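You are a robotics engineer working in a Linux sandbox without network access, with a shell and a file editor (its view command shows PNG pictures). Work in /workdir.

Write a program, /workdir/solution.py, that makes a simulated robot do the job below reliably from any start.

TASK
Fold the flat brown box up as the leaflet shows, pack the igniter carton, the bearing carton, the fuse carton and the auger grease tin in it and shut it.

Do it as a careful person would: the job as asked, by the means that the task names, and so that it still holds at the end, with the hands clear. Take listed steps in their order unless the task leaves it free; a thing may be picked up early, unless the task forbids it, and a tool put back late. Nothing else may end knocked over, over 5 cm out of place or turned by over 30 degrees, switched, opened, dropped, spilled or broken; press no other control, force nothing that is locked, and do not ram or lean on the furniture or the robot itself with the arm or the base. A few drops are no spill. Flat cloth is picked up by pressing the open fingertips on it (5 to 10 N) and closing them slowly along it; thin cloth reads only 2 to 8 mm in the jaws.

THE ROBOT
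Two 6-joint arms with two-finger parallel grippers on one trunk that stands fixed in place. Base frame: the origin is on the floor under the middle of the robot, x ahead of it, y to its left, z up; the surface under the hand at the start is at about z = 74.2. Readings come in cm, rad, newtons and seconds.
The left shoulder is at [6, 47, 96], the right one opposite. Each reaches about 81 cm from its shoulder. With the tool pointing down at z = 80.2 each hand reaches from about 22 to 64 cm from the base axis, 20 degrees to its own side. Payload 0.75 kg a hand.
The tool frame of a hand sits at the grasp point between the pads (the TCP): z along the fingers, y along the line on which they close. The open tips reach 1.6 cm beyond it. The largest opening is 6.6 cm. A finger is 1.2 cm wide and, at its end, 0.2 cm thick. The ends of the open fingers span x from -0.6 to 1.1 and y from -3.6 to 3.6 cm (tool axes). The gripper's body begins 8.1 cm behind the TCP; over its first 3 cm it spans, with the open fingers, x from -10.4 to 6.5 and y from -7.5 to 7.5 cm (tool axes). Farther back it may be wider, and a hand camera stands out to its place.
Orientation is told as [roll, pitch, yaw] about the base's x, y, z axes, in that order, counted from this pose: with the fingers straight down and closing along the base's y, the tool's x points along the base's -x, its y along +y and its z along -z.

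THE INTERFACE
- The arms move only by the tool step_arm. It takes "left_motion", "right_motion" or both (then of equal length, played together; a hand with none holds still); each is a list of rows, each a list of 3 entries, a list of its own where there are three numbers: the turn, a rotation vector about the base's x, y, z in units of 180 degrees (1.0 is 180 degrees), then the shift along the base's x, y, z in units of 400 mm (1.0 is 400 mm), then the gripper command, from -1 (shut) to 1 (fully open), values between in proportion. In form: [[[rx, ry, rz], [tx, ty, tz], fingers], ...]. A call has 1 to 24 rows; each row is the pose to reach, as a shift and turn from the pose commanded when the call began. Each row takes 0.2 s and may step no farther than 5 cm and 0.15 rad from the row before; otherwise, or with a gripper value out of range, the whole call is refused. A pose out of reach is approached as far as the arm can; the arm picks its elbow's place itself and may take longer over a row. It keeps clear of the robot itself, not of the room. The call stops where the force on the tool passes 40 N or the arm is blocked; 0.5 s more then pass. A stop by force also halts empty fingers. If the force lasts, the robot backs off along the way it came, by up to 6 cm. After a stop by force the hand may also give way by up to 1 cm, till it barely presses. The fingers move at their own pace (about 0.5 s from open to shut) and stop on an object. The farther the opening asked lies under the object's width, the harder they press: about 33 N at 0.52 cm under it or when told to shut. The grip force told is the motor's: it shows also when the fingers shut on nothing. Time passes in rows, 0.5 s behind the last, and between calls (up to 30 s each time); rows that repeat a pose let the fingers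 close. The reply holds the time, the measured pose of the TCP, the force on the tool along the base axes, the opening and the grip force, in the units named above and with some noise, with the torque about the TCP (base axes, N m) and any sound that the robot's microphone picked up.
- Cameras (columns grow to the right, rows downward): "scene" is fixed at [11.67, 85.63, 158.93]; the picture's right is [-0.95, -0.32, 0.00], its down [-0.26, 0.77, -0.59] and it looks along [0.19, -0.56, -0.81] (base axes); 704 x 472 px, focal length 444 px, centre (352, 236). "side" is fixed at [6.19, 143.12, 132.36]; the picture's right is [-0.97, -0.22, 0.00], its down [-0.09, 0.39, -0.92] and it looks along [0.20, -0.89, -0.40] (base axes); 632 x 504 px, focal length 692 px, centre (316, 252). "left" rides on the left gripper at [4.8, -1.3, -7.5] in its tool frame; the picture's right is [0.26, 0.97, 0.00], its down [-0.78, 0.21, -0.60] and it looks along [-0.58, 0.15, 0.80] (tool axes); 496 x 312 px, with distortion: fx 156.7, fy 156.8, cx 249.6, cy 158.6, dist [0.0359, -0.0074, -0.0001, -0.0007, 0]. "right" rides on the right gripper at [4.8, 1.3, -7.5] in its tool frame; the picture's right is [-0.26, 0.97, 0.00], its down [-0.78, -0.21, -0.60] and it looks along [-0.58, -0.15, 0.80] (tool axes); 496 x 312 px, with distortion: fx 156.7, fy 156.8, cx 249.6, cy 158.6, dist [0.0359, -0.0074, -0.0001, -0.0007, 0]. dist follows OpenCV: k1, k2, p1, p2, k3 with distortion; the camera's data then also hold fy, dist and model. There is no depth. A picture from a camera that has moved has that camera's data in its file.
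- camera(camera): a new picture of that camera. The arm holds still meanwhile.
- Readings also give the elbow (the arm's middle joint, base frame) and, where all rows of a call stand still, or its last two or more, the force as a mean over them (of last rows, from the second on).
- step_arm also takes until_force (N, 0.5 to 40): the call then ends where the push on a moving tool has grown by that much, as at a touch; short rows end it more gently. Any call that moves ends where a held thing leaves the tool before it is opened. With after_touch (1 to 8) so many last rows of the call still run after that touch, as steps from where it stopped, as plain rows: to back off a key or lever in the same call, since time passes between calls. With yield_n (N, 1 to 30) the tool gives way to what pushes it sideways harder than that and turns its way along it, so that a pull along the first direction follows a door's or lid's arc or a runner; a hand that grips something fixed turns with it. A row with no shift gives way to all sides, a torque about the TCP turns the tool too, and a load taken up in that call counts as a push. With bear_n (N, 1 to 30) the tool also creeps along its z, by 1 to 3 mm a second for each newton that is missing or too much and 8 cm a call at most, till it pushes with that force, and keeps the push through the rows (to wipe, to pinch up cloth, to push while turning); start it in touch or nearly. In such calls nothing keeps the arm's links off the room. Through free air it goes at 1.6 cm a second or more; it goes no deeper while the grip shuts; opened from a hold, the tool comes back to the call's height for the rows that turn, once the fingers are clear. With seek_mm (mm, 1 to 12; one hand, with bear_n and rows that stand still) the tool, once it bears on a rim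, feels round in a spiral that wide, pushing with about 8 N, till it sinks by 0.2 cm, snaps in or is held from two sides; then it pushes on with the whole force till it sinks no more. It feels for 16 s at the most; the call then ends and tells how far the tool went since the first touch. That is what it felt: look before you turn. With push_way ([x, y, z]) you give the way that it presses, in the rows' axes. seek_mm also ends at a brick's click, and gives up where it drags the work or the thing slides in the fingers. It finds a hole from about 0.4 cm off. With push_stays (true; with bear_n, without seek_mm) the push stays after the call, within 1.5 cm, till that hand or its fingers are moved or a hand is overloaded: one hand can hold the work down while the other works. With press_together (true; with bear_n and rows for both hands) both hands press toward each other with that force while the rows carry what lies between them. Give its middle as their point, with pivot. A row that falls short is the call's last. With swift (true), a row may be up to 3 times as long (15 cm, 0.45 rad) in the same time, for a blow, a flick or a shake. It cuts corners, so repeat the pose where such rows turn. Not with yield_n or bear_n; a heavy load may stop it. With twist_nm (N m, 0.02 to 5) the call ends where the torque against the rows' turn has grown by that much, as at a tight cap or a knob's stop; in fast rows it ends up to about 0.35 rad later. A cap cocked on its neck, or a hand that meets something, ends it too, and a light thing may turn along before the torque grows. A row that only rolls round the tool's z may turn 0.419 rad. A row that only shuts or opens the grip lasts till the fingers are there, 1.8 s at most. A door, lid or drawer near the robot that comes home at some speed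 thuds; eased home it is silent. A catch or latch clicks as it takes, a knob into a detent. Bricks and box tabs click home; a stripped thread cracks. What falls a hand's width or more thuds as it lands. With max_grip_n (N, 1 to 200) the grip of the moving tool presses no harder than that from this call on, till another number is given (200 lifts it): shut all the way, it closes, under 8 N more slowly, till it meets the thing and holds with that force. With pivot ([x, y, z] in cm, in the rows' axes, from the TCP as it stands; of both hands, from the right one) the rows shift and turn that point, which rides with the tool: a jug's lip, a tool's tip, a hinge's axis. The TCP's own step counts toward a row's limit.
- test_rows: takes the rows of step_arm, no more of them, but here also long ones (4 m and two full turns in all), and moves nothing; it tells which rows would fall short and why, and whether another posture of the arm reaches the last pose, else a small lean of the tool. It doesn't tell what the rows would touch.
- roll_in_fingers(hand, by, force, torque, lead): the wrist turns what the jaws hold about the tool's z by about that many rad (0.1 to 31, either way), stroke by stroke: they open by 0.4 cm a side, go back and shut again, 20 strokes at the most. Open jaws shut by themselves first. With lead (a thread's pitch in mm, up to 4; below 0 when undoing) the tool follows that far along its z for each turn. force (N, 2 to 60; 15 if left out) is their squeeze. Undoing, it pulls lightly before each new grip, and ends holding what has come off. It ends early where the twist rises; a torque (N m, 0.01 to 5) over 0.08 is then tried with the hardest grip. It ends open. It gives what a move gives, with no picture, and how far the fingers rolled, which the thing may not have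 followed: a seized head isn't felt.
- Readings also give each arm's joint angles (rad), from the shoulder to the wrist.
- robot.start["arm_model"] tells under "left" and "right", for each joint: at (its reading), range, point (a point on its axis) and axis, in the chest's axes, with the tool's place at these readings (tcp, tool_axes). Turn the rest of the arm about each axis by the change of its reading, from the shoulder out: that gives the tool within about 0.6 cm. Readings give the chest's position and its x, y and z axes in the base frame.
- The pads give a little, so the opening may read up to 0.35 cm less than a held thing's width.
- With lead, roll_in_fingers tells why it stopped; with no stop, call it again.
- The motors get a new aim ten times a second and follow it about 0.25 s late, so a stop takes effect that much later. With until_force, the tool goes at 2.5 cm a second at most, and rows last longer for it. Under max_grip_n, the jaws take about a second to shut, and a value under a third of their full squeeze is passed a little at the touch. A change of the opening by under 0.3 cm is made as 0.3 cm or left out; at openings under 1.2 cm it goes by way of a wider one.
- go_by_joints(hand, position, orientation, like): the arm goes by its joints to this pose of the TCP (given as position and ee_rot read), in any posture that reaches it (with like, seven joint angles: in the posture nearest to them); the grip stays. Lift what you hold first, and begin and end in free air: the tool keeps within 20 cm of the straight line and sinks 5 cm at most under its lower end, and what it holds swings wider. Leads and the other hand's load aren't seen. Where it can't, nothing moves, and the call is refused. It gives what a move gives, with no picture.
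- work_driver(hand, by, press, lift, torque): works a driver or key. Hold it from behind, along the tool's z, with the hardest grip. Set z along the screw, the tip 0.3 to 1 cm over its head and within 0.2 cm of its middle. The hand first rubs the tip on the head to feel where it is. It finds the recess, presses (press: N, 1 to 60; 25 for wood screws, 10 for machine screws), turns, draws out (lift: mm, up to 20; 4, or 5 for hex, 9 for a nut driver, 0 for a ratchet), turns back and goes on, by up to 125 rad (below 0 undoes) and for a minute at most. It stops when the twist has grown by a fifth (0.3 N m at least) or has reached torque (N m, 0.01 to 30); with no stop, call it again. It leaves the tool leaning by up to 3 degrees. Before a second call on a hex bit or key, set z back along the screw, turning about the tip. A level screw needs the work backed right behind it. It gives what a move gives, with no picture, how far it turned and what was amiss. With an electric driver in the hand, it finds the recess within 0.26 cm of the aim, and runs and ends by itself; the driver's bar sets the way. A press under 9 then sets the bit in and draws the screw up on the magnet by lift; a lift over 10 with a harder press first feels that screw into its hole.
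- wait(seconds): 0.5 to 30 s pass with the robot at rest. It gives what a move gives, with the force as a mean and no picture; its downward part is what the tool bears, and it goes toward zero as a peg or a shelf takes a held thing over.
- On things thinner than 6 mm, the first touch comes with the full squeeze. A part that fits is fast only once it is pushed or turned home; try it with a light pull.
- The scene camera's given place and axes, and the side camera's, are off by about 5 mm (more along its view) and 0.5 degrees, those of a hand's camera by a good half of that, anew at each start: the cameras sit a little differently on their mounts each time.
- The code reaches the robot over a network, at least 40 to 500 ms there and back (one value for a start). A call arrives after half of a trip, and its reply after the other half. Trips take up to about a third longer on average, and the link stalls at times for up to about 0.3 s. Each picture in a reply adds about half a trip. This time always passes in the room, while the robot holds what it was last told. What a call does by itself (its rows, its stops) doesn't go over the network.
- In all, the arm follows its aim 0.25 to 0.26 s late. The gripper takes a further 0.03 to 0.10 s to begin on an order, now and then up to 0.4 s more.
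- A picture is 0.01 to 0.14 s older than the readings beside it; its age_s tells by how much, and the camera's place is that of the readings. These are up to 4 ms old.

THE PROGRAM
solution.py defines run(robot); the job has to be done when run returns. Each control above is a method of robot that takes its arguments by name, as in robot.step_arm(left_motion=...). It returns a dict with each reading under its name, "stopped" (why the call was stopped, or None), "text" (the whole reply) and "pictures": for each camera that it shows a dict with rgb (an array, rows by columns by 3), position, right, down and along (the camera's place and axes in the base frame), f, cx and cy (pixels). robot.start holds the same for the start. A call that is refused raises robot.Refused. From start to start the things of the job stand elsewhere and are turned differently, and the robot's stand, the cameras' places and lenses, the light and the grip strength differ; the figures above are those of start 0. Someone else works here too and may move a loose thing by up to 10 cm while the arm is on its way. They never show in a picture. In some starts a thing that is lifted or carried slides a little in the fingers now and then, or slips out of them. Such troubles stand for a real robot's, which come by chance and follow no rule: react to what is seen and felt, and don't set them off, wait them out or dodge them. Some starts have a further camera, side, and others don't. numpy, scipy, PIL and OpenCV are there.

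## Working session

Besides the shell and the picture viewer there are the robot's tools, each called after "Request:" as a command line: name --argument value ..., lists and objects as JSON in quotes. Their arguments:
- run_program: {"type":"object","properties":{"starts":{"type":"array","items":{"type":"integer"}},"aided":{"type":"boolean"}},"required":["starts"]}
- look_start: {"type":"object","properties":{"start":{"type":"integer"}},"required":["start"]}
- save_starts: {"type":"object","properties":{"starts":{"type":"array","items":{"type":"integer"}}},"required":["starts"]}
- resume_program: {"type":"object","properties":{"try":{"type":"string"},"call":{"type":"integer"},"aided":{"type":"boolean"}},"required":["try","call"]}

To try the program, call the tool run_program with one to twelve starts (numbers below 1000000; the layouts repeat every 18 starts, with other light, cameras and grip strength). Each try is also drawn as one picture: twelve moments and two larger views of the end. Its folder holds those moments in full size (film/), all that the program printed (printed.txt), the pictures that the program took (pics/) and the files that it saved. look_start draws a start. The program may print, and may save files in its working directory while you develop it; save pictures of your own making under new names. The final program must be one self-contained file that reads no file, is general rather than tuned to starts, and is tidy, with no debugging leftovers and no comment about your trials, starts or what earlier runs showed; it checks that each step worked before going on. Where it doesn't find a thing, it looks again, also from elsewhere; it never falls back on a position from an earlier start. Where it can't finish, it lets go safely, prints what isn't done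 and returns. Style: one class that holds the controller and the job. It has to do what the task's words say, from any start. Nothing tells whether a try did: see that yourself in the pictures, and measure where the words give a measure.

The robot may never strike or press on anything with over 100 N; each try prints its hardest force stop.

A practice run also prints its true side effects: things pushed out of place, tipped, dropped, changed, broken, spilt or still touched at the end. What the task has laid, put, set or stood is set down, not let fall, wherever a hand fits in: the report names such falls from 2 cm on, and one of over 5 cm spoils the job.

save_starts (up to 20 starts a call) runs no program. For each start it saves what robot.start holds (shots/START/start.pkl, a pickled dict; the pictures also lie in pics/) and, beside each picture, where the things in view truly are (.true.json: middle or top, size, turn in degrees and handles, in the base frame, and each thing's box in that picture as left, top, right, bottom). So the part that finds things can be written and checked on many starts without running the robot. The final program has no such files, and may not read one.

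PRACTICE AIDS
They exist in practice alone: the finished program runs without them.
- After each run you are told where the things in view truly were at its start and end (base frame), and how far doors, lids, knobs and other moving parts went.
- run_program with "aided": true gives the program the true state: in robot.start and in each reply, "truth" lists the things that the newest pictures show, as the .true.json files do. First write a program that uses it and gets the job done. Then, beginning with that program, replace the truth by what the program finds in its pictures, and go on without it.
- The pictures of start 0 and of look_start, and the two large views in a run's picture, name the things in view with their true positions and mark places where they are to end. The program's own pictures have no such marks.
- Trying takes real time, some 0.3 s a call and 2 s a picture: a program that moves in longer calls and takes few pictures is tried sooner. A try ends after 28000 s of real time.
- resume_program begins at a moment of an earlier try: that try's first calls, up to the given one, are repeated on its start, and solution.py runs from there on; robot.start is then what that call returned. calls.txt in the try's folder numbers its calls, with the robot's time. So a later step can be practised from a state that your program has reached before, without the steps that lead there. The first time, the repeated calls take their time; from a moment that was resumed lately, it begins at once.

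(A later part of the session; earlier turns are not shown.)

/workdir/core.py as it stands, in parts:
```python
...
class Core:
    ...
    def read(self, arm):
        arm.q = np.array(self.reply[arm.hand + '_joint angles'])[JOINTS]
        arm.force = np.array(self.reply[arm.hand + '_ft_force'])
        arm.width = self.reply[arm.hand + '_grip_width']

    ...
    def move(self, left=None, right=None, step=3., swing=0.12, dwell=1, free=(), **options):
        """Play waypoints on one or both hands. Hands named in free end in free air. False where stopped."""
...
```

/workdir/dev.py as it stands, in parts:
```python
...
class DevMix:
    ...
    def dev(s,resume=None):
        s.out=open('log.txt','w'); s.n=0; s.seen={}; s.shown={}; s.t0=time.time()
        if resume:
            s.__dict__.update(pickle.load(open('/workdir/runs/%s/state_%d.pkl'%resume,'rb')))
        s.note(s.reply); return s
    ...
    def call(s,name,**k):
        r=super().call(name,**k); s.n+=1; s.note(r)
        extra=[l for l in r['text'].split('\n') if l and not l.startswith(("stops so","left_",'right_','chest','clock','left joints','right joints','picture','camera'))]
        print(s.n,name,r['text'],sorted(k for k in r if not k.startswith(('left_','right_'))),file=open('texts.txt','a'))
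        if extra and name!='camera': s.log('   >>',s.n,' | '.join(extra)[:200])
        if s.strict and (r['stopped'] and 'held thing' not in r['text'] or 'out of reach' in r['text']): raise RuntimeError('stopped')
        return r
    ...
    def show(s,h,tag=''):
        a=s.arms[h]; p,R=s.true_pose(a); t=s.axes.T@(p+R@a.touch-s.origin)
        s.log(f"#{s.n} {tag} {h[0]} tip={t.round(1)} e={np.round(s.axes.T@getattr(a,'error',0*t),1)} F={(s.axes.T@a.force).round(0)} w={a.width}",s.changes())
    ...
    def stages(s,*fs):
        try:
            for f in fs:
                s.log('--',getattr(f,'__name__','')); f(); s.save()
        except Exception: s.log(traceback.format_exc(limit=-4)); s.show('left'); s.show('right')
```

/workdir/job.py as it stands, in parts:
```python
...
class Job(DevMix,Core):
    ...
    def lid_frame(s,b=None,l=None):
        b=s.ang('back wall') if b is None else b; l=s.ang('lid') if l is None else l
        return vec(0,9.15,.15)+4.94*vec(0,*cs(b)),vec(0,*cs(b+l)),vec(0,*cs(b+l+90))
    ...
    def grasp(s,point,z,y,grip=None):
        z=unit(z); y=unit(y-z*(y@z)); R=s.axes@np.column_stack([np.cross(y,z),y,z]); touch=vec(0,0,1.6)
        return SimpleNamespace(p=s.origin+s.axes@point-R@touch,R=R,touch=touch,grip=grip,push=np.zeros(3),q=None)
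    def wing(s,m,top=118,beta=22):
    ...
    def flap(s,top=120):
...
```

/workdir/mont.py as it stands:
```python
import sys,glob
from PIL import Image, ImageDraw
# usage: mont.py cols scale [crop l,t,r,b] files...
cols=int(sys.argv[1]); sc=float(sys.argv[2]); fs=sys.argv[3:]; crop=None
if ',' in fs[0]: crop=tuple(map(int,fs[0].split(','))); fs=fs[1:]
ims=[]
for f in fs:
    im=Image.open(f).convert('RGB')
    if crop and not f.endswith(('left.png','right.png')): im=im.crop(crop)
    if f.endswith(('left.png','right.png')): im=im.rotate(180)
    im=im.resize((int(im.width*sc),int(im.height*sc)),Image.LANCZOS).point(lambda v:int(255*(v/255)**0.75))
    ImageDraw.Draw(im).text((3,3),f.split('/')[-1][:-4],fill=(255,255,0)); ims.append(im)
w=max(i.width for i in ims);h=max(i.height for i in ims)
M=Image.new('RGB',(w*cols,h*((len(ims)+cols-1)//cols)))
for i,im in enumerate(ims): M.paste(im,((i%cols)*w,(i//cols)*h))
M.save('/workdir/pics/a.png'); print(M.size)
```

```bash
cd /workdir && cat job.py
```

```text
from dev import *
class Job(DevMix,Core):
    def tip(s,h):
        p,R=s.true_pose(s.arms[h]); return p+R@s.arms[h].touch
    def drag(s,x,y,yaw,v=(8,-8),tol=.6):
        def hands(push,z=.3): return dict(left=s.spot((0,v[0],z),tool(-90,-25),grip=0,push=(0,0,-push)),right=s.spot((0,v[1],z),tool(90,25),grip=0,push=(0,0,-push)))
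        for k in range(3):
            d=vec(x,y,74.2)-s.origin; da=yaw-np.degrees(rotvec(s.axes)[2])
            if np.linalg.norm(d)<tol and abs(da)<tol*4: break
            s.approach(**hands(0),gaps=(3,.7),height=9 if k==0 else 3); s.move(**hands(6))
            s.origin=s.origin+1.15*d+unit(d)*.4; s.axes=rot(Z,1.4*da)@s.axes
            s.move(**hands(6),step=3); s.move(**hands(0,4)); s.sync(); s.show('left','drag')
    def start_side(s,m):
        n='right side' if m>0 else 'left side'; inward=vec(-m,0,0); lean=25 if m>0 else 28
        def pa(t,w,z=.3,grip=None,P=0): return s.spot((m*9,5.5,z),tool(90,0,m*t),inward,w,grip,(0,0,-P))
        def pb(t,w,z=.3,grip=None,P=0): return s.spot((m*9,-6,z),tool(90,lean,m*t),inward,w,grip,(0,0,-P))
        for tr in range(3):
            s.approach(left=pa(-2.5,OPEN,grip=OPEN),right=pb(-1.5,OPEN,1.5,grip=OPEN))
            s.move(left=pa(-2.5,OPEN,P=20)); s.move(left=pa(-2.5,6.05,grip=0,P=20),max_grip_n=9,dwell=5); w=s.arms['left'].width
            s.move(left=pa(5,w,P=20),swing=0.05); s.show('left','lift')
            if s.ang(n)>4:
                s.move(right=pb(-1.5,OPEN,P=20)); s.move(right=pb(-1.5,5.9,grip=0,P=20),max_grip_n=14,dwell=5); w=s.arms['right'].width
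                s.move(left=pa(5,OPEN,grip=OPEN,P=20),dwell=2); s.show('right','A open'); w=s.arms['right'].width
                if s.ang(n)>4: break
            s.move(left=pa(0,OPEN,3),right=pb(0,OPEN,3)); s.sync()
        else: raise RuntimeError('no lift')
        s.move(left=[pa(0,OPEN,.5),pa(0,OPEN,8),s.spot((0,14,10),tool(90))])
        s.move(right=pb(42,w,P=20),swing=0.06); s.show('right','45')
        s.move(right=pb(42,OPEN,grip=OPEN,P=8),dwell=2); s.move(right=[pb(0,OPEN,.5),pb(0,OPEN,8)]); s.sync(); s.show('right','rel')
    def sweep_side(s,m,top=170):
        n='right side' if m>0 else 'left side'; out=vec(m,0,0)
        def hold(P): return s.spot((0,5,.3),tool(-90,-35,0),grip=0,push=(0,0,-P))
        def at(x,z,F=(0,0,0)): return s.spot((m*x,-4.5,z),tool(90,28,m*np.interp(x,[10,15],[0,4])),out,OPEN,OPEN,F)
        def push(a,F=0):
            c,si=cs(a); r=np.interp(a,[80,120],[4.93,4.0]); drop=np.interp(a,[80,120],[1.6,0])
            return at(10.15+r*c+.15*si,max(0,.15+r*si-.15*c-drop),(-m*F*(si if a>90 else 1),0,F*min(c,0)))
        a=s.ang(n); c,si=cs(a)
        first=at(10.15+4.93*c+1.2,max(0,4.93*si-1.8))
        s.approach(left=hold(0),right=first,max_grip_n=200); s.move(left=hold(20),right=first); s.sync()
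        s.move(right=[first,push(a,6)],step=.5); s.show('right','edge')
        a0=a
        for a in list(range(45,top,25))+[top]:
            s.move(right=[push(x,6) for x in np.linspace(a0,a,5)],step=.7); s.show('right',a); a0=a
        s.call('wait',seconds=3)
        s.move(right=[push(top),push(top-30),push(120),at(13,7)]); s.show('right','rel')
        s.move(left=s.here('left',(0,0,3))); s.sync()
    def holder(s,hand,P,v=None,flip=False):
        e=1 if hand=='left' else -1
        return s.spot((0,4*e if v is None else v,.3),tool(90*e if flip else -90*e,-32*e),grip=0,push=(0,0,-P))
    def ears(s,e,top=162):
        hand,other=('right','left') if e<0 else ('left','right')
        if e<0: s.approach(**{other:s.holder(other,0)},gaps=(3,.7),max_grip_n=200); s.move(**{other:s.holder(other,15)}); s.sync()
        for m in (1,-1):
            side=('right' if m>0 else 'left'); n=side+(' front' if e<0 else ' back')+' ear'
            def at(a,finger,w,gap=0,z=.8,F=0,r=4.3):
                c,si=cs(a); d,nrm=vec(-m*si,e*c,0),vec(m*c,e*si,0)
                p=vec(m*10.2,e*8.8,z)+r*d+(.55*abs(si)+.15+gap)*nrm+e*.55*Y
                w=w if w is not None else 10.3-m*p[0]+np.interp(a,[100,140],[1.4,0])
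                return s.spot(p,tool(-90*e,-24*e),finger*m*X,w,w,-F*nrm)
            a=s.ang(n)
            s.approach(**{hand:at(a,1,4,1.)},gaps=(5.5,1.5,0),height=7)
            s.move(**{hand:[at(x,1,4,F=4) for x in np.linspace(a,80,8)]+[at(80,1,w,F=4) for w in (2.6,1.3,0)]+[at(80,-1,w,F=4) for w in (1.4,2.8,4.2,5.6)]},step=1.5); s.show(hand,80); a=80
            for a1 in (125,top):
                s.move(**{hand:[at(x,-1,None,F=3*(x<130)) for x in np.linspace(a,a1,5)]},step=1.5); s.show(hand,a1); a=a1
            s.move(**{hand:[at(x,-1,None) for x in (150,135,120,100)]+[at(80,-1,5.6,1),at(80,-1,5.6,1,7)]},step=1.5); s.sync(); s.show(hand,'rel')
    def front_lift(s,top=75):
        def wall(grip,tilt=0,P=0,width=0):
            w=s.spot((10.35,-1,2.8+36.4*np.tan(np.radians(tilt))),tool(90,-25-tilt),grip=grip,push=(0,0,-P)); return w
        def at(a,F=0,gap=0):
            c,si=cs(a); L=np.interp(a,[12,60],[35,20]); drop=2.0
            return s.spot((5.5,-9.15-10.4*c+drop*cs(L+3)[1]-gap,.15+10.4*si-drop*cs(L+3)[0]),tool(0,L),-Y,5,5,F*vec(0,si,c))
        s.move(left=s.here('left',(0,0,3)))
        s.approach(left=wall(3.5),right=at(10,gap=3.5),gaps=(4,0)); s.move(left=wall(0),max_grip_n=25,dwell=4); s.show('left','grip')
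        s.move(left=wall(0,3.5)); s.show('left','tilt'); s.log(s.seen['inner wall']['centre'])
        s.move(right=at(10),step=1); s.show('right','under')
        s.move(left=wall(0,0,12)); s.show('left','down'); a=10
        for a1 in (30,50,top):
            s.move(right=[at(x,4) for x in np.linspace(a,a1,4)[1:]],step=2); s.show('right',a1); a=a1
        s.move(right=[at(x) for x in (60,45,30)]+[at(25,gap=4)],step=2); s.show('right','rel')
        s.move(left=[wall(3),wall(3)],dwell=2); s.move(left=s.here('left',(0,0,5))); s.sync()
        s.approach(left=s.holder('left',0,3,True),gaps=(3,.7),max_grip_n=200,height=7); s.move(left=s.holder('left',20,3,True)); s.sync(); s.show('left','hold')
    def front_roll(s):
        def low(a,gap=0):
            c,si=cs(a); return s.spot((0,-9.15-10*c-.3-gap,.15+10*si-1.8),tool(0,28),Y,1.5,1.5,(0,4*(gap==0),0))
        def at(t,grip=None):
            c,si=cs(t); c2,s2=cs(min(t*.7,90)); L=np.interp(t,[90,115,135,160],[28,24,13,0]); r=np.interp(t,[90,125],[3.6,4.1])
            v,z=-9.15+.68*s2+r*si-.15*c,5.05+.68*c2+r*c+.15*si
            w=np.interp(t,[0,40,70],[1.5,.8,.1])+(v+9.3)/cs(L)[0]
            F=np.interp(t,[0,30,110,140,170,180],[3,5,7,10,10,4])
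            return s.spot((0,v,z),tool(0,L),Y,w,w if grip is None else grip,F*vec(0,c,-si) if t<90 else -F*Z)
        a=s.ang('front wall')+(s.ang('wall top')+s.ang('inner wall'))/2
        assert a>20
        s.move(right=[s.here('right',(0,-2,0)),low(a,3)],free=['right'])
        s.move(right=[low(x) for x in np.linspace(a,85,6)]+[at(0)],step=1.5); s.show('right',0); t=0
        for t1 in (90,130,150,160,170,180):
            s.move(right=[at(x) for x in np.arange(t+10,t1+1,10)],step=1); s.show('right',t1); t=t1
        s.move(right=at(180,0),dwell=3); s.show('right','squeeze'); s.call('camera',camera='right'); s.call('camera',camera='left')
        s.move(right=s.here('right',grip=3),dwell=2); s.show('right','open')
        s.move(right=s.here('right',(0,0,7))); s.show('right','up'); s.call('camera',camera='right')
    def front(s,grip,P=0,tilt=0,z=1):
        c,si=cs(tilt)
        return s.spot((0,-9.3+.5*c-z*si,.5*si+z*c),tool(0,1+tilt),grip=grip,push=(0,0,-P))
    def carry(s,x,y,yaw):
        s.approach(right=s.front(3,z=2.5),gaps=(4,0),height=7,max_grip_n=200); s.move(right=s.front(0,z=2.5),dwell=3)
        s.origin=vec(x,y,74.2); s.axes=rot(Z,yaw); s.move(right=s.front(0,z=2.5),step=2); s.move(right=s.front(3,z=2.5),dwell=2); s.move(right=s.front(3,z=7)); s.sync(); s.show('right','carried')
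    def floor(s,P): return s.spot((0,-2,.3),tool(0,20),grip=0,push=(0,0,-P))
    def hold_floor(s):
        s.approach(right=s.floor(0),gaps=(3,.7),height=7,max_grip_n=200); s.move(right=s.floor(20)); s.sync(); s.show('right','hold')
    def lid_frame(s,b=None,l=None):
        b=s.ang('back wall') if b is None else b; l=s.ang('lid') if l is None else l
        return vec(0,9.15,.15)+4.94*vec(0,*cs(b)),vec(0,*cs(b+l)),vec(0,*cs(b+l+90))
    def raise_lid(s):
        def at(b,l,gap=0,drop=2.5):
            o,d,n=s.lid_frame(b,l); e=o+21.3*d; L=np.interp(b+l,[10,60,120],[35,25,15])
            return s.spot(e+vec(0,gap-drop*cs(L+3)[1],-drop*cs(L+3)[0]),tool(0,-L),Y,OPEN,OPEN)
        s.move(right=s.here('right',(0,0,7)))
        s.approach(right=s.front(3),left=at(4,4,5),gaps=(5.5,2,0),height=7); s.move(right=s.front(0),dwell=3)
        for t in (10,16):
            s.move(right=s.front(0,6,t)); s.show('right',t); s.call('camera',camera='scene'); s.log([t['name'][15:] for t in s.reply['truth']])
        s.move(left=at(4,4),step=1); s.show('left','under')
        s.move(right=s.front(0,6)); s.move(right=s.front(3),dwell=2); s.show('right','down'); s.move(right=s.front(3,z=7)); s.sync(); s.hold_floor()
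        a=4
        for a1 in (20,35,50,65):
            s.move(left=[at(x,x*.8) for x in np.linspace(a,a1,4)[1:]],step=2); s.call('camera',camera='scene'); s.show('left',a1); a=a1
    def lid_release(s):
        def at(b,l,gap=0,drop=2.5):
            o,d,n=s.lid_frame(b,l); e=o+21.3*d; L=np.interp(b+l,[10,60,120],[35,25,15])
            return s.spot(e+vec(0,gap-drop*cs(L+3)[1],-drop*cs(L+3)[0]),tool(0,-L),Y,OPEN,OPEN)
        s.move(left=[at(b,l) for b,l in((85,15),(70,12),(55,10),(42,8))]+[at(42,8,2),at(42,8,2,-4)],step=2); s.call('wait',seconds=3); s.call('camera',camera='scene'); s.show('left','rel')
    def grasp(s,point,z,y,grip=None):
        z=unit(z); y=unit(y-z*(y@z)); R=s.axes@np.column_stack([np.cross(y,z),y,z]); touch=vec(0,0,1.6)
        return SimpleNamespace(p=s.origin+s.axes@point-R@touch,R=R,touch=touch,grip=grip,push=np.zeros(3),q=None)
    def wing(s,m,top=118,beta=22):
        o,d,n=s.lid_frame()
        def at(a,grip=None,back=0):
            c,si=cs(a); w=m*X*c+n*si; z=-cs(beta)[0]*d-cs(beta)[1]*w
            return s.grasp(o+m*9.67*X+13*d+1.9*w-back*z,z,-(n*c-m*X*si),grip)
        s.travel(left=at(0,OPEN,6),height=22); s.move(left=at(0,OPEN,0),free=['left']); s.move(left=at(0,0),dwell=3); s.show('left','pinch'); a=0
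        for a1 in (top,):
            s.move(left=[at(x) for x in np.linspace(a,a1,9)[1:]]); s.show('left',a1); a=a1
        s.move(left=[at(x) for x in np.linspace(a,65,6)[1:]]); s.move(left=at(65,3),dwell=2); s.move(left=at(65,3,10)); s.call('camera',camera='scene'); s.show('left','rel')
    def flap(s,top=120):
        b0,l0=s.ang('back wall'),s.ang('lid')
        def at(a,grip=None,back=0):
            f=np.interp(a,[50,top],[1,.6]); o,d,n=s.lid_frame(b0*f,l0*f)
            c,si=cs(a); w=d*c+n*si
            return s.grasp(o+17.31*d+(1.7+back)*w,-w,-(n*c-d*si),grip)
        s.travel(left=at(0,OPEN,6),height=24); s.move(left=at(0,OPEN,0),free=['left']); s.move(left=at(0,0),dwell=3); s.show('left','pinch'); a=0
        for a1 in (45,90,top):
            s.move(left=[at(x) for x in np.linspace(a,a1,4)[1:]]); s.show('left',a1); a=a1
        s.move(left=[at(x) for x in np.linspace(a,65,6)[1:]]); s.move(left=at(65,3),dwell=2); s.move(left=at(65,3,6)); s.call('camera',camera='scene'); s.show('left','rel')
    def rim(s,P,dv=0,z=5.25,u=0,L=32): return s.spot((u,-8.55+dv,z),tool(0,L),grip=0,push=(0,0,-P))
    def pose(s,point,R,y=0,grip=None,push=(0,0,0)):
        R=s.axes@R; touch=vec(0,y,1.6)
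        return SimpleNamespace(p=s.origin+s.axes@vec(*point)-R@touch,R=R,touch=touch,grip=grip,push=s.axes@vec(*push),q=None)
    def crush(s,m,last=1.0):
        o,d,n=s.lid_frame(); out=m*X
        def at(a,slack=0,back=0,grip=None):
            c,si=cs(a); B=(9.67+3.2*c+np.interp(a,[60,120,160],[.5,.5,0]))*out+(3.2*si+np.interp(a,[60,120],[-.2,.3]))*n
            A=6.7*out-np.interp(a,[60,150],[.6,.15])*n; y=unit(B-A); A=A-slack*y*.8; B=B+slack*y*.2
            return s.grasp(o+(13.3+back)*d+(A+B)/2,-d,-y,min(OPEN,np.linalg.norm(B-A)) if grip is None else grip)
        s.move(left=at(62,1.2,11),free=['left']); s.move(left=at(62,1.2),free=['left']); s.show('left','in'); a=62
        for a1 in (90,120,160):
            s.move(left=[at(x) for x in np.linspace(a,a1,5)[1:]],step=1); s.show('left',a1); a=a1
        s.move(left=at(165,grip=last),dwell=3); s.show('left','end')
        s.move(left=[at(x) for x in (150,135,120,105,90)]+[at(80,1.5)]); s.move(left=at(80,1.5,11)); s.call('camera',camera='scene'); s.show('left','rel')
    def pusher(s,b,l,back=0,P=0):
        o,d,n=s.lid_frame(b,l); R=tool(-90,-np.interp(b+l,[45,120,170],[55,50,35]))
        return s.pose(o+np.interp(b+l,[100,150],[15,11])*d-(.6+back)*n,R,0,0,P*n)
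    def close1(s):
        b,l=s.ang('back wall'),s.ang('lid')
        s.move(right=s.here('right',(0,0,7))); first=s.pusher(b,l,1); first.p=first.p+8*s.axes@Y
        s.approach(right=s.rim(0,L=35),left=first,gaps=(2,.5),height=16); s.move(right=s.rim(15,L=35)); s.show('right','rim')
        s.move(left=[s.pusher(*x) for x in ((b,l),(35,10),(50,12),(70,12),(88,14),(90,25),(90,32))],step=2); s.call('camera',camera='scene'); s.show('left',32)
    def close2(s):
        for l in (42,52,62,72,80,86):
            s.move(left=s.pusher(90,l,P=3),step=1); s.call('camera',camera='scene'); s.show('left',l)
```

```bash
cd /workdir && cat dev.py dry.py solution.py; cat runs/049*/log.txt; ls runs/049*/ runs/049*/pics
```

```text
import pickle,time,traceback
from core import *
np.set_printoptions(precision=2,suppress=True,linewidth=200)
CAL4={'left':([-1.26,-0.71,0.93,1.8,-1.01,-4.62],[-0.49,-0.13,-0.09]),'right':([1.64,0.18,0.12,-4.77,-0.06,2.65],[-0.02,0.3,-0.37])}
class DevMix:
    strict=True
    def dev(s,resume=None):
        s.out=open('log.txt','w'); s.n=0; s.seen={}; s.shown={}; s.t0=time.time()
        if resume:
            s.__dict__.update(pickle.load(open('/workdir/runs/%s/state_%d.pkl'%resume,'rb')))
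        s.note(s.reply); return s
    def save(s,tag=''):
        pickle.dump({k:v for k,v in s.__dict__.items() if k not in('robot','out','reply','t0','shown')},open('state_%d.pkl'%s.n,'wb')); s.log('== saved',s.n,tag,'clock',s.reply.get('clock'),'real',round(time.time()-s.t0))
    def log(s,*a): print(*a,file=s.out,flush=True)
    def note(s,r):
        for t in r.get('truth',[]): s.seen[t['name'].replace('flat brown box ','').replace('flat brown box','box')]=t
    def call(s,name,**k):
        r=super().call(name,**k); s.n+=1; s.note(r)
        extra=[l for l in r['text'].split('\n') if l and not l.startswith(("stops so","left_",'right_','chest','clock','left joints','right joints','picture','camera'))]
        print(s.n,name,r['text'],sorted(k for k in r if not k.startswith(('left_','right_'))),file=open('texts.txt','a'))
        if extra and name!='camera': s.log('   >>',s.n,' | '.join(extra)[:200])
        if s.strict and (r['stopped'] and 'held thing' not in r['text'] or 'out of reach' in r['text']): raise RuntimeError('stopped')
        return r
    def ang(s,n): return s.seen.get(n,{}).get('now',0)
    def changes(s):
        o=[]
        for n,t in sorted(s.seen.items()):
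            if 'now' in t:
                k=''.join(w[0] for w in n.split()).upper(); v=round(t['now'])
                if s.shown.get(k,0)!=v: o.append(f'{k}={v}'); s.shown[k]=v
        t=s.seen.get('box')
        if t:
            v=(*t['centre'],t['yaw'],t['tilt']); p=s.shown.get('box')
            if p is None or np.abs(np.subtract(v,p)).max()>0.25: o.append('box=%g,%g,%g/%g/%g'%v); s.shown['box']=v
        return ' '.join(o)
    def show(s,h,tag=''):
        a=s.arms[h]; p,R=s.true_pose(a); t=s.axes.T@(p+R@a.touch-s.origin)
        s.log(f"#{s.n} {tag} {h[0]} tip={t.round(1)} e={np.round(s.axes.T@getattr(a,'error',0*t),1)} F={(s.axes.T@a.force).round(0)} w={a.width}",s.changes())
    def sync(s):
        T={t['name'].replace('flat brown box ','').replace('flat brown box','box'):t for t in s.reply['truth']}
        if 'box' not in T: s.call('camera',camera='scene'); s.call('camera',camera='side'); T=s.seen
        s.origin=vec(*T['box']['centre'][:2],74.2); yaw=T['box']['yaw']
        for n,f in(('front wall',lambda a:np.arctan2(-a[1],-a[0])),('back wall',lambda a:np.arctan2(a[1],a[0]))):
            if n in T:
                y=np.degrees(f(T[n]['axis']))
                if abs(y-yaw)<1: yaw=(y+yaw)/2
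                break
        s.axes=rot(Z,yaw)
    def cal4(s):
        for h,(o,sh) in CAL4.items(): s.arms[h].offset=np.radians(o); s.arms[h].shift=vec(*sh)
    def stages(s,*fs):
        try:
            for f in fs:
                s.log('--',getattr(f,'__name__','')); f(); s.save()
        except Exception: s.log(traceback.format_exc(limit=-4)); s.show('left'); s.show('right')
"""Dry run of solution.py on a purely kinematic stand-in: catches reach and Python errors."""
import sys,pickle,os,copy
sys.path.insert(0,'/workdir')
import dev
from dev import *
class Fake:
    class Refused(Exception): pass
    def __init__(f,n):
        f.start=pickle.load(open(f'/workdir/shots/{n}/start.pkl','rb')); f.start.setdefault('truth',[]); f.job=None; f.t=0; f.cmd={}
        import json,glob
        T={}
        for p in sorted(glob.glob(f'/workdir/shots/{n}/pics/*.true.json')):
            j=json.load(open(p)); j=j if isinstance(j,list) else j.get('things',j)
            for t in j: T[t['name']]=t
        f.start['truth']=list(T.values()); f.minq={}
    def rep(f):
        r=dict(f.start); r['pictures']={}; r['text']=''; r['stopped']=None; r['clock']=round(f.t,1); r['truth']=[]
        for h,a in f.job.arms.items():
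            q=np.zeros(7); q[JOINTS]=a.goal; r[h+'_joint angles']=q.tolist(); r[h+'_grip_width']=max(a.grip,0.) if a.grip>0 or not f.hold else f.hold
        return r
    hold=0
    def step_arm(f,**k):
        f.t+=.5+.2*max(len(v) for n,v in k.items() if n.endswith('motion')); f.hold=4.5 if k.get('max_grip_n',200)<100 else 0
        return f.rep()
    def wait(f,seconds): f.t+=seconds; return f.rep()
    def camera(f,camera): 
        r=f.rep(); r['pictures']={camera:f.start['pictures'].get(camera)}; return r
    def test_rows(f,**k): return f.rep()
f=Fake(int(sys.argv[1]) if len(sys.argv)>1 else 4)
od=DevMix.dev
def d(s,resume=None):
    f.job=s; s.dry=True; od(s,resume); s.out=sys.stdout; s.lim={}
    if resume: s.reply=f.rep()
    return s
DevMix.dev=d; DevMix.save=lambda s,tag='':print('== ok, clock',round(f.t),{h:'j2<%d j3>%d j5>%d |j4|<%d |j6|<%d'%tuple(v) for h,v in s.lim.items()},s.lim.clear() or '')
DevMix.sync=lambda s:None; DevMix.show=lambda s,*a:None; Core.learn=lambda *a:None
oa=DevMix.ang; DevMix.ang=lambda s,n:oa(s,n) if abs(oa(s,n))>3 else getattr(s,"expect",23)
of=Core.aim_for
def af(s,arm,q,*a):
    d=np.degrees(q); v=s.lim.get(arm.hand,[-99,999,999,0,0]); s.lim[arm.hand]=[max(v[0],d[1]),min(v[1],d[2]),min(v[2],d[4]),max(v[3],abs(d[3])),max(v[4],abs(d[5]))]
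    return of(s,arm,q,*a)
Core.aim_for=af
os.makedirs('/tmp/dry',exist_ok=True); os.chdir('/tmp/dry')
import solution; solution.run(f)
import sys; sys.path.insert(0,'/workdir')
from job import *
def run(robot):
    s=Job(robot).dev(('044_start4',197))
    if hasattr(s,'dry'): s.seen['back wall']['now']=34; s.seen['lid']['now']=8
    def go(): s.lid_release(); s.carry(36,0,0); s.hold_floor(); s.call('camera',camera='scene'); s.show('left')
    s.stages(go,lambda:s.wing(1),lambda:s.crush(1),lambda:s.wing(-1),lambda:s.crush(-1),s.flap,s.close1)
-- go
#200 rel l tip=[-0.1 30.6 23.2] e=[-0.2 -0.  -0.2] F=[-0. -0. -2.] w=6.59 BW=36 FW=90 IW=99 LBE=87 LFE=90 LS=91 L=9 LF=2 RBE=86 RFE=90 RS=90 WT=80 box=38.9,0.9,74.3/-1/0
#206 carried r tip=[ 0.  -8.9  6.8] e=[-0.2 -0.  -0.2] F=[ 0. -0. -3.] w=3.04 BW=34 L=8 LF=1 RBE=85 box=35.9,0.1,74.3/-1/0
#209 hold r tip=[-0.2 -2.4 -0.1] e=[-0.2 -0.4 -0.4] F=[-2. -5. 24.] w=0.0 
#210  l tip=[ 3.2 31.4 23.6] e=[-0.2 -0.  -0.2] F=[ 1.  0. -1.] w=6.59 
== saved 210  clock None real 31
-- <lambda>
#213 pinch l tip=[11.4 22.8 11.6] e=[-0.1 -0.1 -0.1] F=[-9.  1.  0.] w=0.2 RBE=86
#215 118 l tip=[ 8.8 21.8 12.7] e=[-0.   0.1 -0.2] F=[4. 0. 1.] w=0.2 L=6 RBE=85 RLW=116
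#219 rel l tip=[12.1 26.3 21.5] e=[ 0.1  0.1 -0.2] F=[-1.  1. -3.] w=2.98 BW=36 L=5 RBE=86 RLW=61
== saved 219  clock None real 66
-- <lambda>
#221 in l tip=[ 9.4 22.6 12.9] e=[ 0.5 -0.   0.5] F=[-1.  1.  1.] w=6.58 LBE=86 L=15 LF=81 RBE=85 box=36.1,-0.2,74.3/-3/0
#222 90 l tip=[ 8.6 22.1 12.8] e=[ 0.2 -0.1 -0.1] F=[ 6. -0. -2.] w=5.12 LF=60
#223 120 l tip=[ 7.8 22.1 12.8] e=[ 0.1 -0.1 -0. ] F=[ 5. -1. -2.] w=3.82 
#224 160 l tip=[ 6.7 22.7 12.3] e=[ 0. -0.  0.] F=[ 4. -1. -2.] w=1.5 
#225 end l tip=[ 6.7 22.7 12.3] e=[ 0.1 -0.1  0.1] F=[ 2. -0. -1.] w=0.99 
#228 rel l tip=[ 8.3 30.5 19.6] e=[-0.1 -0.2 -0.3] F=[-1.  1. -4.] w=6.59 BW=6
== saved 228  clock None real 95
-- <lambda>
   >> 229 left hand out of reach, approached as far as the arm can: row 15 (row 15: the arm would meet the robot's body; short by 3.1 cm and 0.017 rad)
Traceback (most recent call last):
  File "/workdir/core.py", line 268, in travel
    return self.move(**ways, step=4, free=list(ways), **options)
           ~~~~~~~~~^^^^^^^^^^^^^^^^^^^^^^^^^^^^^^^^^^^^^^^^^^^^
  File "/workdir/core.py", line 202, in move
    if not self.play([dict(zip(ways, row)) for row in zip(*aims)], options):
           ~~~~~~~~~^^^^^^^^^^^^^^^^^^^^^^^^^^^^^^^^^^^^^^^^^^^^^^^^^^^^^^^
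  File "/workdir/core.py", line 231, in play
    self.call('step_arm', **motions, **options)
    ~~~~~~~~~^^^^^^^^^^^^^^^^^^^^^^^^^^^^^^^^^^
  File "/workdir/dev.py", line 22, in call
    if s.strict and (r['stopped'] and 'held thing' not in r['text'] or 'out of reach' in r['text']): raise RuntimeError('stopped')
                                                                                                     ^^^^^^^^^^^^^^^^^^^^^^^^^^^^^
RuntimeError: stopped

#229  l tip=[-13.4  31.6  14.2] e=[-0.1 -0.2 -0.3] F=[ 3. -0.  2.] w=6.59 
#229  r tip=[-0.  -2.5 -0.1] e=[-0.2 -0.4 -0.4] F=[-1. -5. 21.] w=0.0 
runs/049_start4/:
calls.txt
film
film.png
log.txt
pics
printed.txt
solution.py
state_210.pkl
state_219.pkl
state_228.pkl
texts.txt

runs/049_start4/pics:
251_scene.json
251_scene.png
254_scene.json
254_scene.png
264_scene.json
264_scene.png
273_scene.json
273_scene.png
282_scene.json
282_scene.png
```

```bash
cd /workdir && ls runs/049*/film; python3 mont.py 3 2 200,100,480,330 runs/049*/pics/264_scene.png runs/049*/pics/273_scene.png runs/049*/pics/282_scene.png
```

```text
00_423s.png
01_424s.png
02_424s.png
03_433s.png
04_433s.png
05_448s.png
06_448s.png
07_468s.png
08_468s.png
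09_489s.png
10_489s.png
11_493s.png
(1680, 460)
```

View /workdir/pics/a.png

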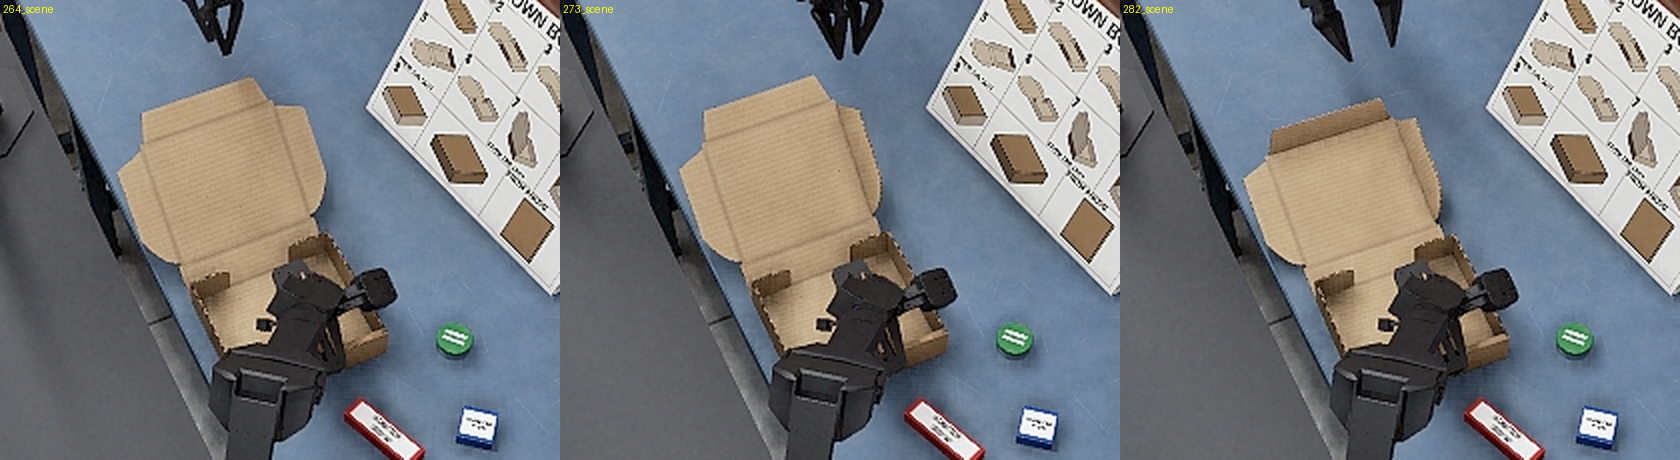

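View /workdir/runs/049_start4/film.png

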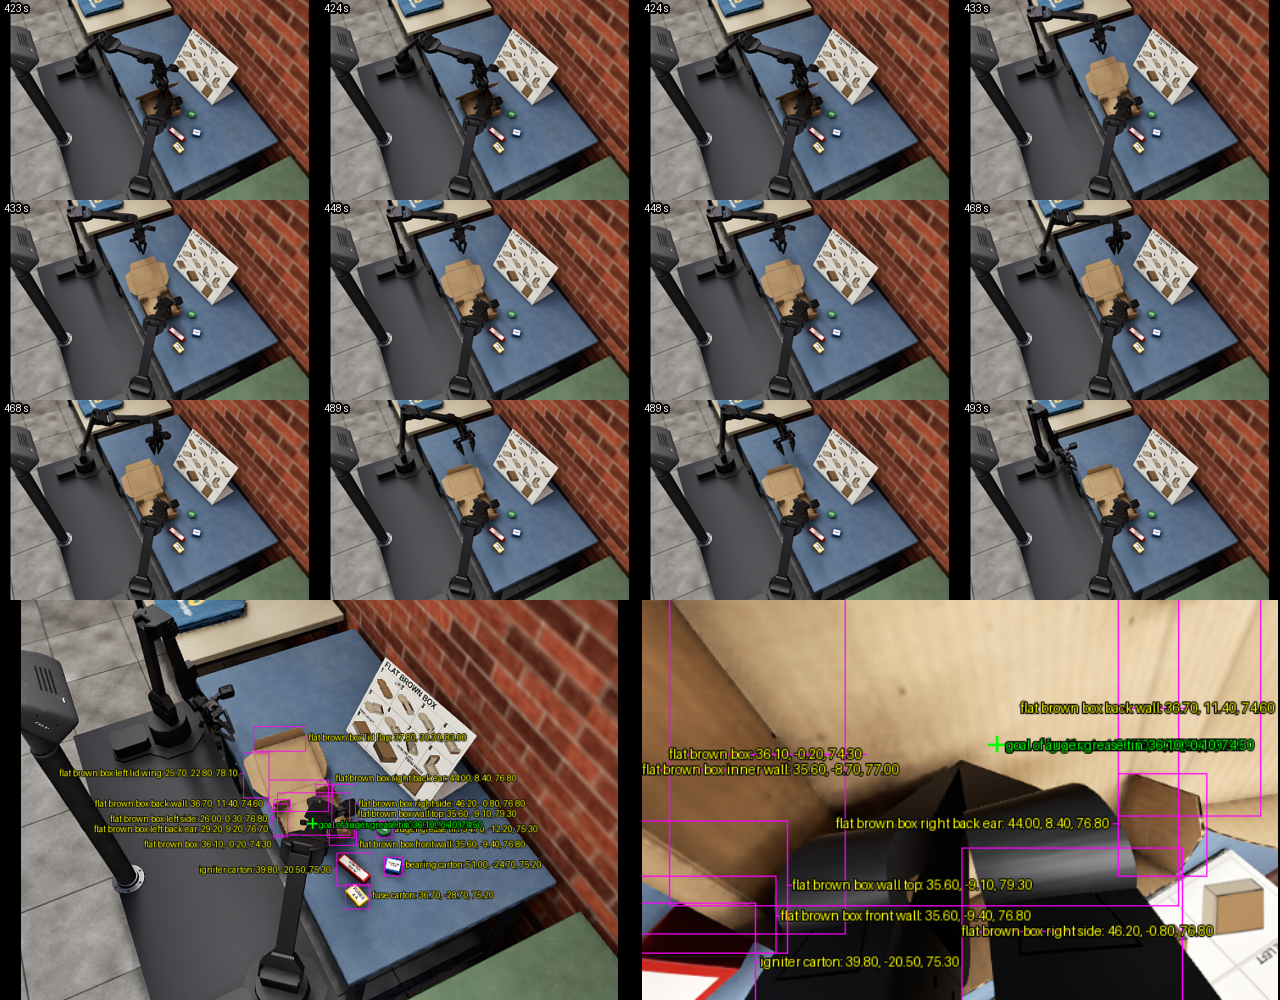

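```bash
cd /workdir && cat >> job.py <<'EOF'
    def squeeze(s,m):
        o,d,n=s.lid_frame()
        def at(r,gap,back=0):
            p=(13.3+back)*d+m*(9.67+r+1.1)*X if m else (17.31+r+back)*d
            return s.grasp(o+p+(gap/2-.35)*n,-d,-n,gap)
        s.move(left=at(3,3,9),free=['left']); s.move(left=at(3,3),free=['left']); s.show('left','in')
        for r in (0,-1.3,-2.5):
            s.move(left=at(r,3),step=.7); s.call('camera',camera='scene'); s.show('left',r)
        s.move(left=[at(-2.7,g) for g in (2.4,1.8,1.2,.6,0)],dwell=3); s.call('camera',camera='scene'); s.call('camera',camera='left'); s.show('left','shut')
        s.move(left=[at(-2.7,g) for g in (1,2,3)]+[at(1.5,3)],step=1); s.move(left=at(1.5,3,9)); s.call('camera',camera='scene'); s.show('left','rel')
EOF
cat > solution.py <<'EOF'
import sys; sys.path.insert(0,'/workdir')
from job import *
def run(robot):
    s=Job(robot).dev(('049_start4',219))
    s.call('wait',seconds=.5)
    s.stages(lambda:s.squeeze(1),lambda:s.wing(-1),lambda:s.squeeze(-1),lambda:s.flap(110),lambda:s.squeeze(0))
EOF
python3 dry.py | cut -c1-250; grep -n "" runs/049*/calls.txt | tail -25 | cut -c1-100
```

```text
-- <lambda>
== ok, clock 15 {'left': 'j2<40 j3>75 j5>66 |j4|<72 |j6|<53'} 
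-- <lambda>
== ok, clock 33 {'left': 'j2<29 j3>94 j5>32 |j4|<135 |j6|<103'} 
-- <lambda>
== ok, clock 47 {'left': 'j2<21 j3>145 j5>54 |j4|<91 |j6|<75'} 
-- <lambda>
== ok, clock 62 {'left': 'j2<31 j3>99 j5>49 |j4|<68 |j6|<60'} 
-- <lambda>
== ok, clock 76 {'left': 'j2<26 j3>112 j5>60 |j4|<76 |j6|<57'} 
205:205 442.0 s step_arm
206:206 443.5 s step_arm
207:207 445.5 s step_arm
208:208 446.8 s step_arm
209:209 448.1 s step_arm
210:210 448.4 s camera
211:211 451.6 s step_arm
212:212 453.1 s step_arm
213:213 454.8 s step_arm
214:214 460.4 s step_arm
215:215 461.5 s step_arm
216:216 464.5 s step_arm
217:217 466.2 s step_arm
218:218 468.0 s step_arm
219:219 468.4 s camera
220:220 473.4 s step_arm
221:221 475.3 s step_arm
222:222 477.1 s step_arm
223:223 479.0 s step_arm
224:224 481.3 s step_arm
225:225 482.9 s step_arm
226:226 486.4 s step_arm
227:227 488.2 s step_arm
228:228 488.6 s camera
229:229 492.6 s step_arm
```

Request:
resume_program --try "049_start4" --call 219 --aided true

```text
start 4: the program ran to its end; ended at 571 s after 62 calls; force stops 0; side effects: spares box is still touched; picture: runs/050_start4/film.png
truly, at the start (base frame, cm): flat brown box middle [36.3, 9.4, 74.3], turned 3.0 degrees; igniter carton middle [39.6, -16.9, 75.3], turned -72.0 degrees; flat brown box inside top [36.3, 9.5, 74.5], turned 3.0 degrees; bearing carton middle [51.0, -24.7, 75.2], turned 140.0 degrees; fuse carton middle [36.7, -28.7, 75.2], turned -78.0 degrees; auger grease tin middle [53.1, -12.3, 75.3], turned -42.0 degrees; flat brown box front wall middle [37.0, -2.2, 74.3], turned to -0.0 degrees (shut 90.0, open 0.0); flat brown box left side middle [23.7, 8.6, 74.3], turned to 0.0 degrees (shut 90.0, open 0.0); flat brown box wall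 top middle [37.2, -5.0, 74.3], turned to -0.0 degrees (shut 90.0, open 0.0); flat brown box left front ear middle [24.5, -3.1, 74.3], turned to -0.0 degrees (shut 90.0, open 0.0); flat brown box back wall middle [35.7, 21.0, 74.3], turned to -0.0 degrees (shut 90.0, open 0.0); flat brown box right side middle [48.9, 10.1, 74.3], turned to 0.0 degrees (shut 90.0, open 0.0); flat brown box inner wall middle [37.4, -7.8, 74.3], turned to 0.0 degrees (shut 90.0, open 0.0); flat brown box right front ear middle [49.6, -1.6, 74.3], turned to -0.0 degrees (shut 90.0, open 0.0); flat brown box left back ear middle [23.1, 20.2, 74.3], turned to 0.0 degrees (shut 90.0, open 0.0); flat brown box right back ear middle [48.2, 21.7, 74.3], turned to 0.0 degrees (shut 90.0, open 0.0)
truly, at the end (base frame, cm): flat brown box middle [36.6, -0.2, 74.3], turned -4.0 degrees; igniter carton middle [39.8, -20.5, 75.3], turned -69.0 degrees; flat brown box inside top [36.7, 0.0, 74.5], turned -4.0 degrees; bearing carton middle [51.0, -24.7, 75.2], turned 140.0 degrees; fuse carton middle [36.7, -28.7, 75.2], turned -78.0 degrees; auger grease tin middle [54.7, -12.2, 75.3], turned -49.0 degrees; flat brown box inner wall middle [36.1, -8.6, 77.0], turned to 99.1 degrees (shut 90.0, open 0.0); flat brown box front wall middle [36.1, -9.3, 76.8], turned to 89.5 degrees (shut 90.0, open 0.0); flat brown box wall top middle [36.1, -9.0, 79.3], turned to 80.0 degrees (shut 90.0, open 0.0); flat brown box left side middle [26.6, 0.5, 76.8], turned to 91.0 degrees (shut 90.0, open 0.0); flat brown box right side middle [46.8, -0.8, 76.8], turned to 89.8 degrees (shut 90.0, open 0.0); flat brown box lid flap middle [38.6, 29.2, 83.1], turned to 96.3 degrees (shut 90.0, open 0.0); flat brown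 box left back ear middle [29.9, 9.3, 76.7], turned to 86.4 degrees (shut 90.0, open 0.0); flat brown box right back ear middle [44.6, 8.4, 76.8], turned to 84.9 degrees (shut 90.0, open 0.0); flat brown box back wall middle [37.4, 11.2, 75.3], turned to 23.6 degrees (shut 90.0, open 0.0); flat brown box lid middle [38.1, 21.8, 78.8], turned to -7.1 degrees (shut 90.0, open 0.0)
truly, parts that move: flat brown box front wall turns from 90 (shut) to 0 (open) degrees: -0 at the start, -0 to 89.6 on the way, 89.5 at the end; flat brown box left side turns from 90 (shut) to 0 (open) degrees: 0 at the start, 0 to 91.1 on the way, 91 at the end; flat brown box wall top turns from 90 (shut) to 0 (open) degrees: -0 at the start, -0 to 80.4 on the way, 80 at the end; flat brown box left front ear turns from 90 (shut) to 0 (open) degrees: -0 at the start, -0 to -0 on the way, -0 at the end; flat brown box back wall turns from 90 (shut) to 0 (open) degrees: -0 at the start, -0 to 90.5 on the way, 23.6 at the end; flat brown box right side turns from 90 (shut) to 0 (open) degrees: 0 at the start, 0 to 89.9 on the way, 89.8 at the end; flat brown box inner wall turns from 90 (shut) to 0 (open) degrees: 0 at the start, 0 to 100 on the way, 99.1 at the end; flat brown box right front ear turns from 90 (shut) to 0 (open) degrees: -0 at the start, -0 to 89.6 on the way, 89.6 at the end
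```

```bash
cd /workdir && cat $(ls -d runs/* | tail -1)/log.txt
```

```text
-- <lambda>
#222 in l tip=[14.  22.3 13.1] e=[ 0.3 -0.1  0.4] F=[-2.  0.  1.] w=2.98 BW=36 FW=90 IW=99 LBE=87 LFE=90 LS=91 L=5 LF=1 RBE=86 RFE=90 RLW=61 RS=90 WT=80 box=36,0.2,74.3/-1/0
#224 0 l tip=[11.2 22.5 12.9] e=[0.4 0.1 0.2] F=[ 9.  0. -1.] w=2.98 L=6 RBE=85 RLW=86
#226 -1.3 l tip=[10.2 22.7 13.1] e=[0.7 0.3 0.4] F=[9. 2. 0.] w=2.98 L=7 RLW=87 box=35.7,0.3,74.3/0/0
#228 -2.5 l tip=[ 9.1 22.8 13.2] e=[0.8 0.5 0.5] F=[11.  2.  1.] w=2.98 L=8 RLW=88 box=35.5,0.3,74.3/2/0
#231 shut l tip=[ 8.7 23.7 12. ] e=[0.6 0.3 0.4] F=[5. 0. 2.] w=0.0 LBE=86 L=10 RLW=90 box=35.4,0.4,74.3/3/0
#234 rel l tip=[12.1 29.2 18.5] e=[-0.2  0.  -0.1] F=[-0. -1. -2.] w=3.04 BW=30 LBE=87 RLW=61
== saved 234  clock None real 34
-- <lambda>
#237 pinch l tip=[-11.5  23.4  11.1] e=[0.  0.1 0. ] F=[-7.  9.  8.] w=0.22 LLW=-1 L=11
#239 118 l tip=[-9.4 22.8 11.7] e=[-0.6  0.5 -0.6] F=[-11.   8.   1.] w=0.2 BW=56 LLW=113 L=-23 LF=-3 box=36.4,-0.1,74.3/-1/0
#243 rel l tip=[-12.1  27.4  20.4] e=[-0.1  0.3 -0.5] F=[ 1. -0. -3.] w=3.0 BW=34 LLW=61 L=-8 LF=-2 box=36.3,0,74.3/0/0
== saved 243  clock None real 66
-- <lambda>
#245 in l tip=[-13.6  24.6  10. ] e=[ 0.2 -0.   0.1] F=[-3.  1.  3.] w=3.0 
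#247 0 l tip=[-11.   24.6   9.8] e=[-0.2 -0.  -0.1] F=[-6.  4.  6.] w=3.07 LLW=93 L=-6
#249 -1.3 l tip=[-9.8 24.8  9.8] e=[-0.3  0.2 -0.2] F=[-10.   7.   7.] w=3.07 LLW=97 box=36.5,-0.1,74.3/-2/0
#251 -2.5 l tip=[-8.5 24.7  9.7] e=[-0.2  0.1 -0.2] F=[-9.  5.  5.] w=3.02 LLW=98 box=36.8,-0.3,74.3/-4/0
#254 shut l tip=[-8.3 25.4  8.2] e=[-0.2  0.1 -0.4] F=[-7.  4.  3.] w=0.0 BW=38 LLW=154 L=-15 box=36.8,-0.3,74.3/-5/0
#257 rel l tip=[-12.1  32.8  13.7] e=[ 0.2  0.2 -0.3] F=[-1.  0. -3.] w=3.01 BW=34 LLW=86 LF=-1
== saved 257  clock None real 103
-- <lambda>
#260 pinch l tip=[ 0.2 31.3  8.8] e=[ 0.1 -0.  -0.2] F=[4. 0. 0.] w=0.2 LBE=86 L=-7 LF=-2
#261 45 l tip=[ 0.2 30.6  9.9] e=[ 0.2  0.2 -0.1] F=[-1.  2. -2.] w=0.21 L=-6 LF=41
#262 90 l tip=[-0.  30.1  8. ] e=[-0.   0.1  0. ] F=[-2.  2.  0.] w=0.2 LF=87 box=36.7,-0.2,74.3/-4/0
#263 110 l tip=[-0.  29.8  6.8] e=[-0.1 -0.1  0.1] F=[-2.  2.  2.] w=0.2 LF=108
#267 rel l tip=[-0.3 31.3 14.8] e=[-0.3  0.2 -0.5] F=[-0. -0. -3.] w=3.0 BW=23 LF=55
== saved 267  clock None real 139
-- <lambda>
#269 in l tip=[-0.  32.7  8.7] e=[-0.  -0.1 -0.4] F=[1. 1. 1.] w=3.0 
#271 0 l tip=[ 0.  30.3  8.4] e=[0.  0.3 0.2] F=[1. 3. 3.] w=3.0 LF=79
#273 -1.3 l tip=[-0.  28.9  8.1] e=[-0.   0.2  0.3] F=[0. 5. 3.] w=3.0 LF=108
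#275 -2.5 l tip=[ 0.1 27.8  7.7] e=[0.1 0.3 0.2] F=[-0.  5.  4.] w=3.01 LF=131
#278 shut l tip=[ 0.2 28.1  6. ] e=[0.1 0.3 0.1] F=[-6.  6.  5.] w=0.56 L=-10 LF=172
#281 rel l tip=[-0.3 40.  11. ] e=[-0.3  0.  -0.2] F=[-1. -1. -2.] w=2.97 BW=24 L=-7 LF=96
== saved 281  clock None real 174
```

```bash
cd /workdir && python3 - <<'EOF'
s=open('job.py').read()
i=s.index('    def squeeze(s,m):')
s=s[:i]+'''    def squeeze(s,m):
        o,d,n=s.lid_frame()
        def at(r,gap,back=0):
            p=(13.3+back)*d+m*(9.67+r+1.1)*X if m else (17.31+r+back)*d
            return s.grasp(o+p+max(gap/2-.15,0)*n*(gap<2.7)+(2.55-gap/2)*n*(gap>=2.7),-d,-n,gap)
        s.move(left=at(3,4.6,9),free=['left']); s.move(left=at(3,4.6),free=['left']); s.show('left','in')
        for r,g in ((-1,4.6),(-1.7,3.2),(-2.6,2.4)):
            s.move(left=at(r,g),step=.5); s.call('camera',camera='scene'); s.show('left',r)
        s.move(left=[at(-2.9,g) for g in (1.8,1.2,.6,0)],dwell=3); s.call('camera',camera='scene'); s.call('camera',camera='left'); s.show('left','shut')
        s.move(left=[at(-2.9,g) for g in (1,2,2.6)]+[at(-1.7,3.2),at(-1,4.2),at(1.5,4.2)],step=1); s.move(left=at(1.5,4.2,9)); s.call('camera',camera='scene'); s.show('left','rel')
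'''
s=s.replace("s.move(left=at(0,0),dwell=3); s.show('left','pinch'); a=0\n        for a1 in (top,)","s.move(left=at(0,.45),dwell=3); s.show('left','pinch'); a=0\n        for a1 in (top,)")
open('job.py','w').write(s)
EOF
python3 dry.py | cut -c1-250
```

```text
-- <lambda>
== ok, clock 15 {'left': 'j2<41 j3>76 j5>66 |j4|<73 |j6|<53'} 
-- <lambda>
== ok, clock 33 {'left': 'j2<30 j3>94 j5>32 |j4|<135 |j6|<103'} 
-- <lambda>
== ok, clock 48 {'left': 'j2<20 j3>144 j5>54 |j4|<91 |j6|<78'} 
-- <lambda>
== ok, clock 63 {'left': 'j2<31 j3>99 j5>49 |j4|<68 |j6|<60'} 
-- <lambda>
== ok, clock 78 {'left': 'j2<25 j3>112 j5>59 |j4|<76 |j6|<56'} 
```

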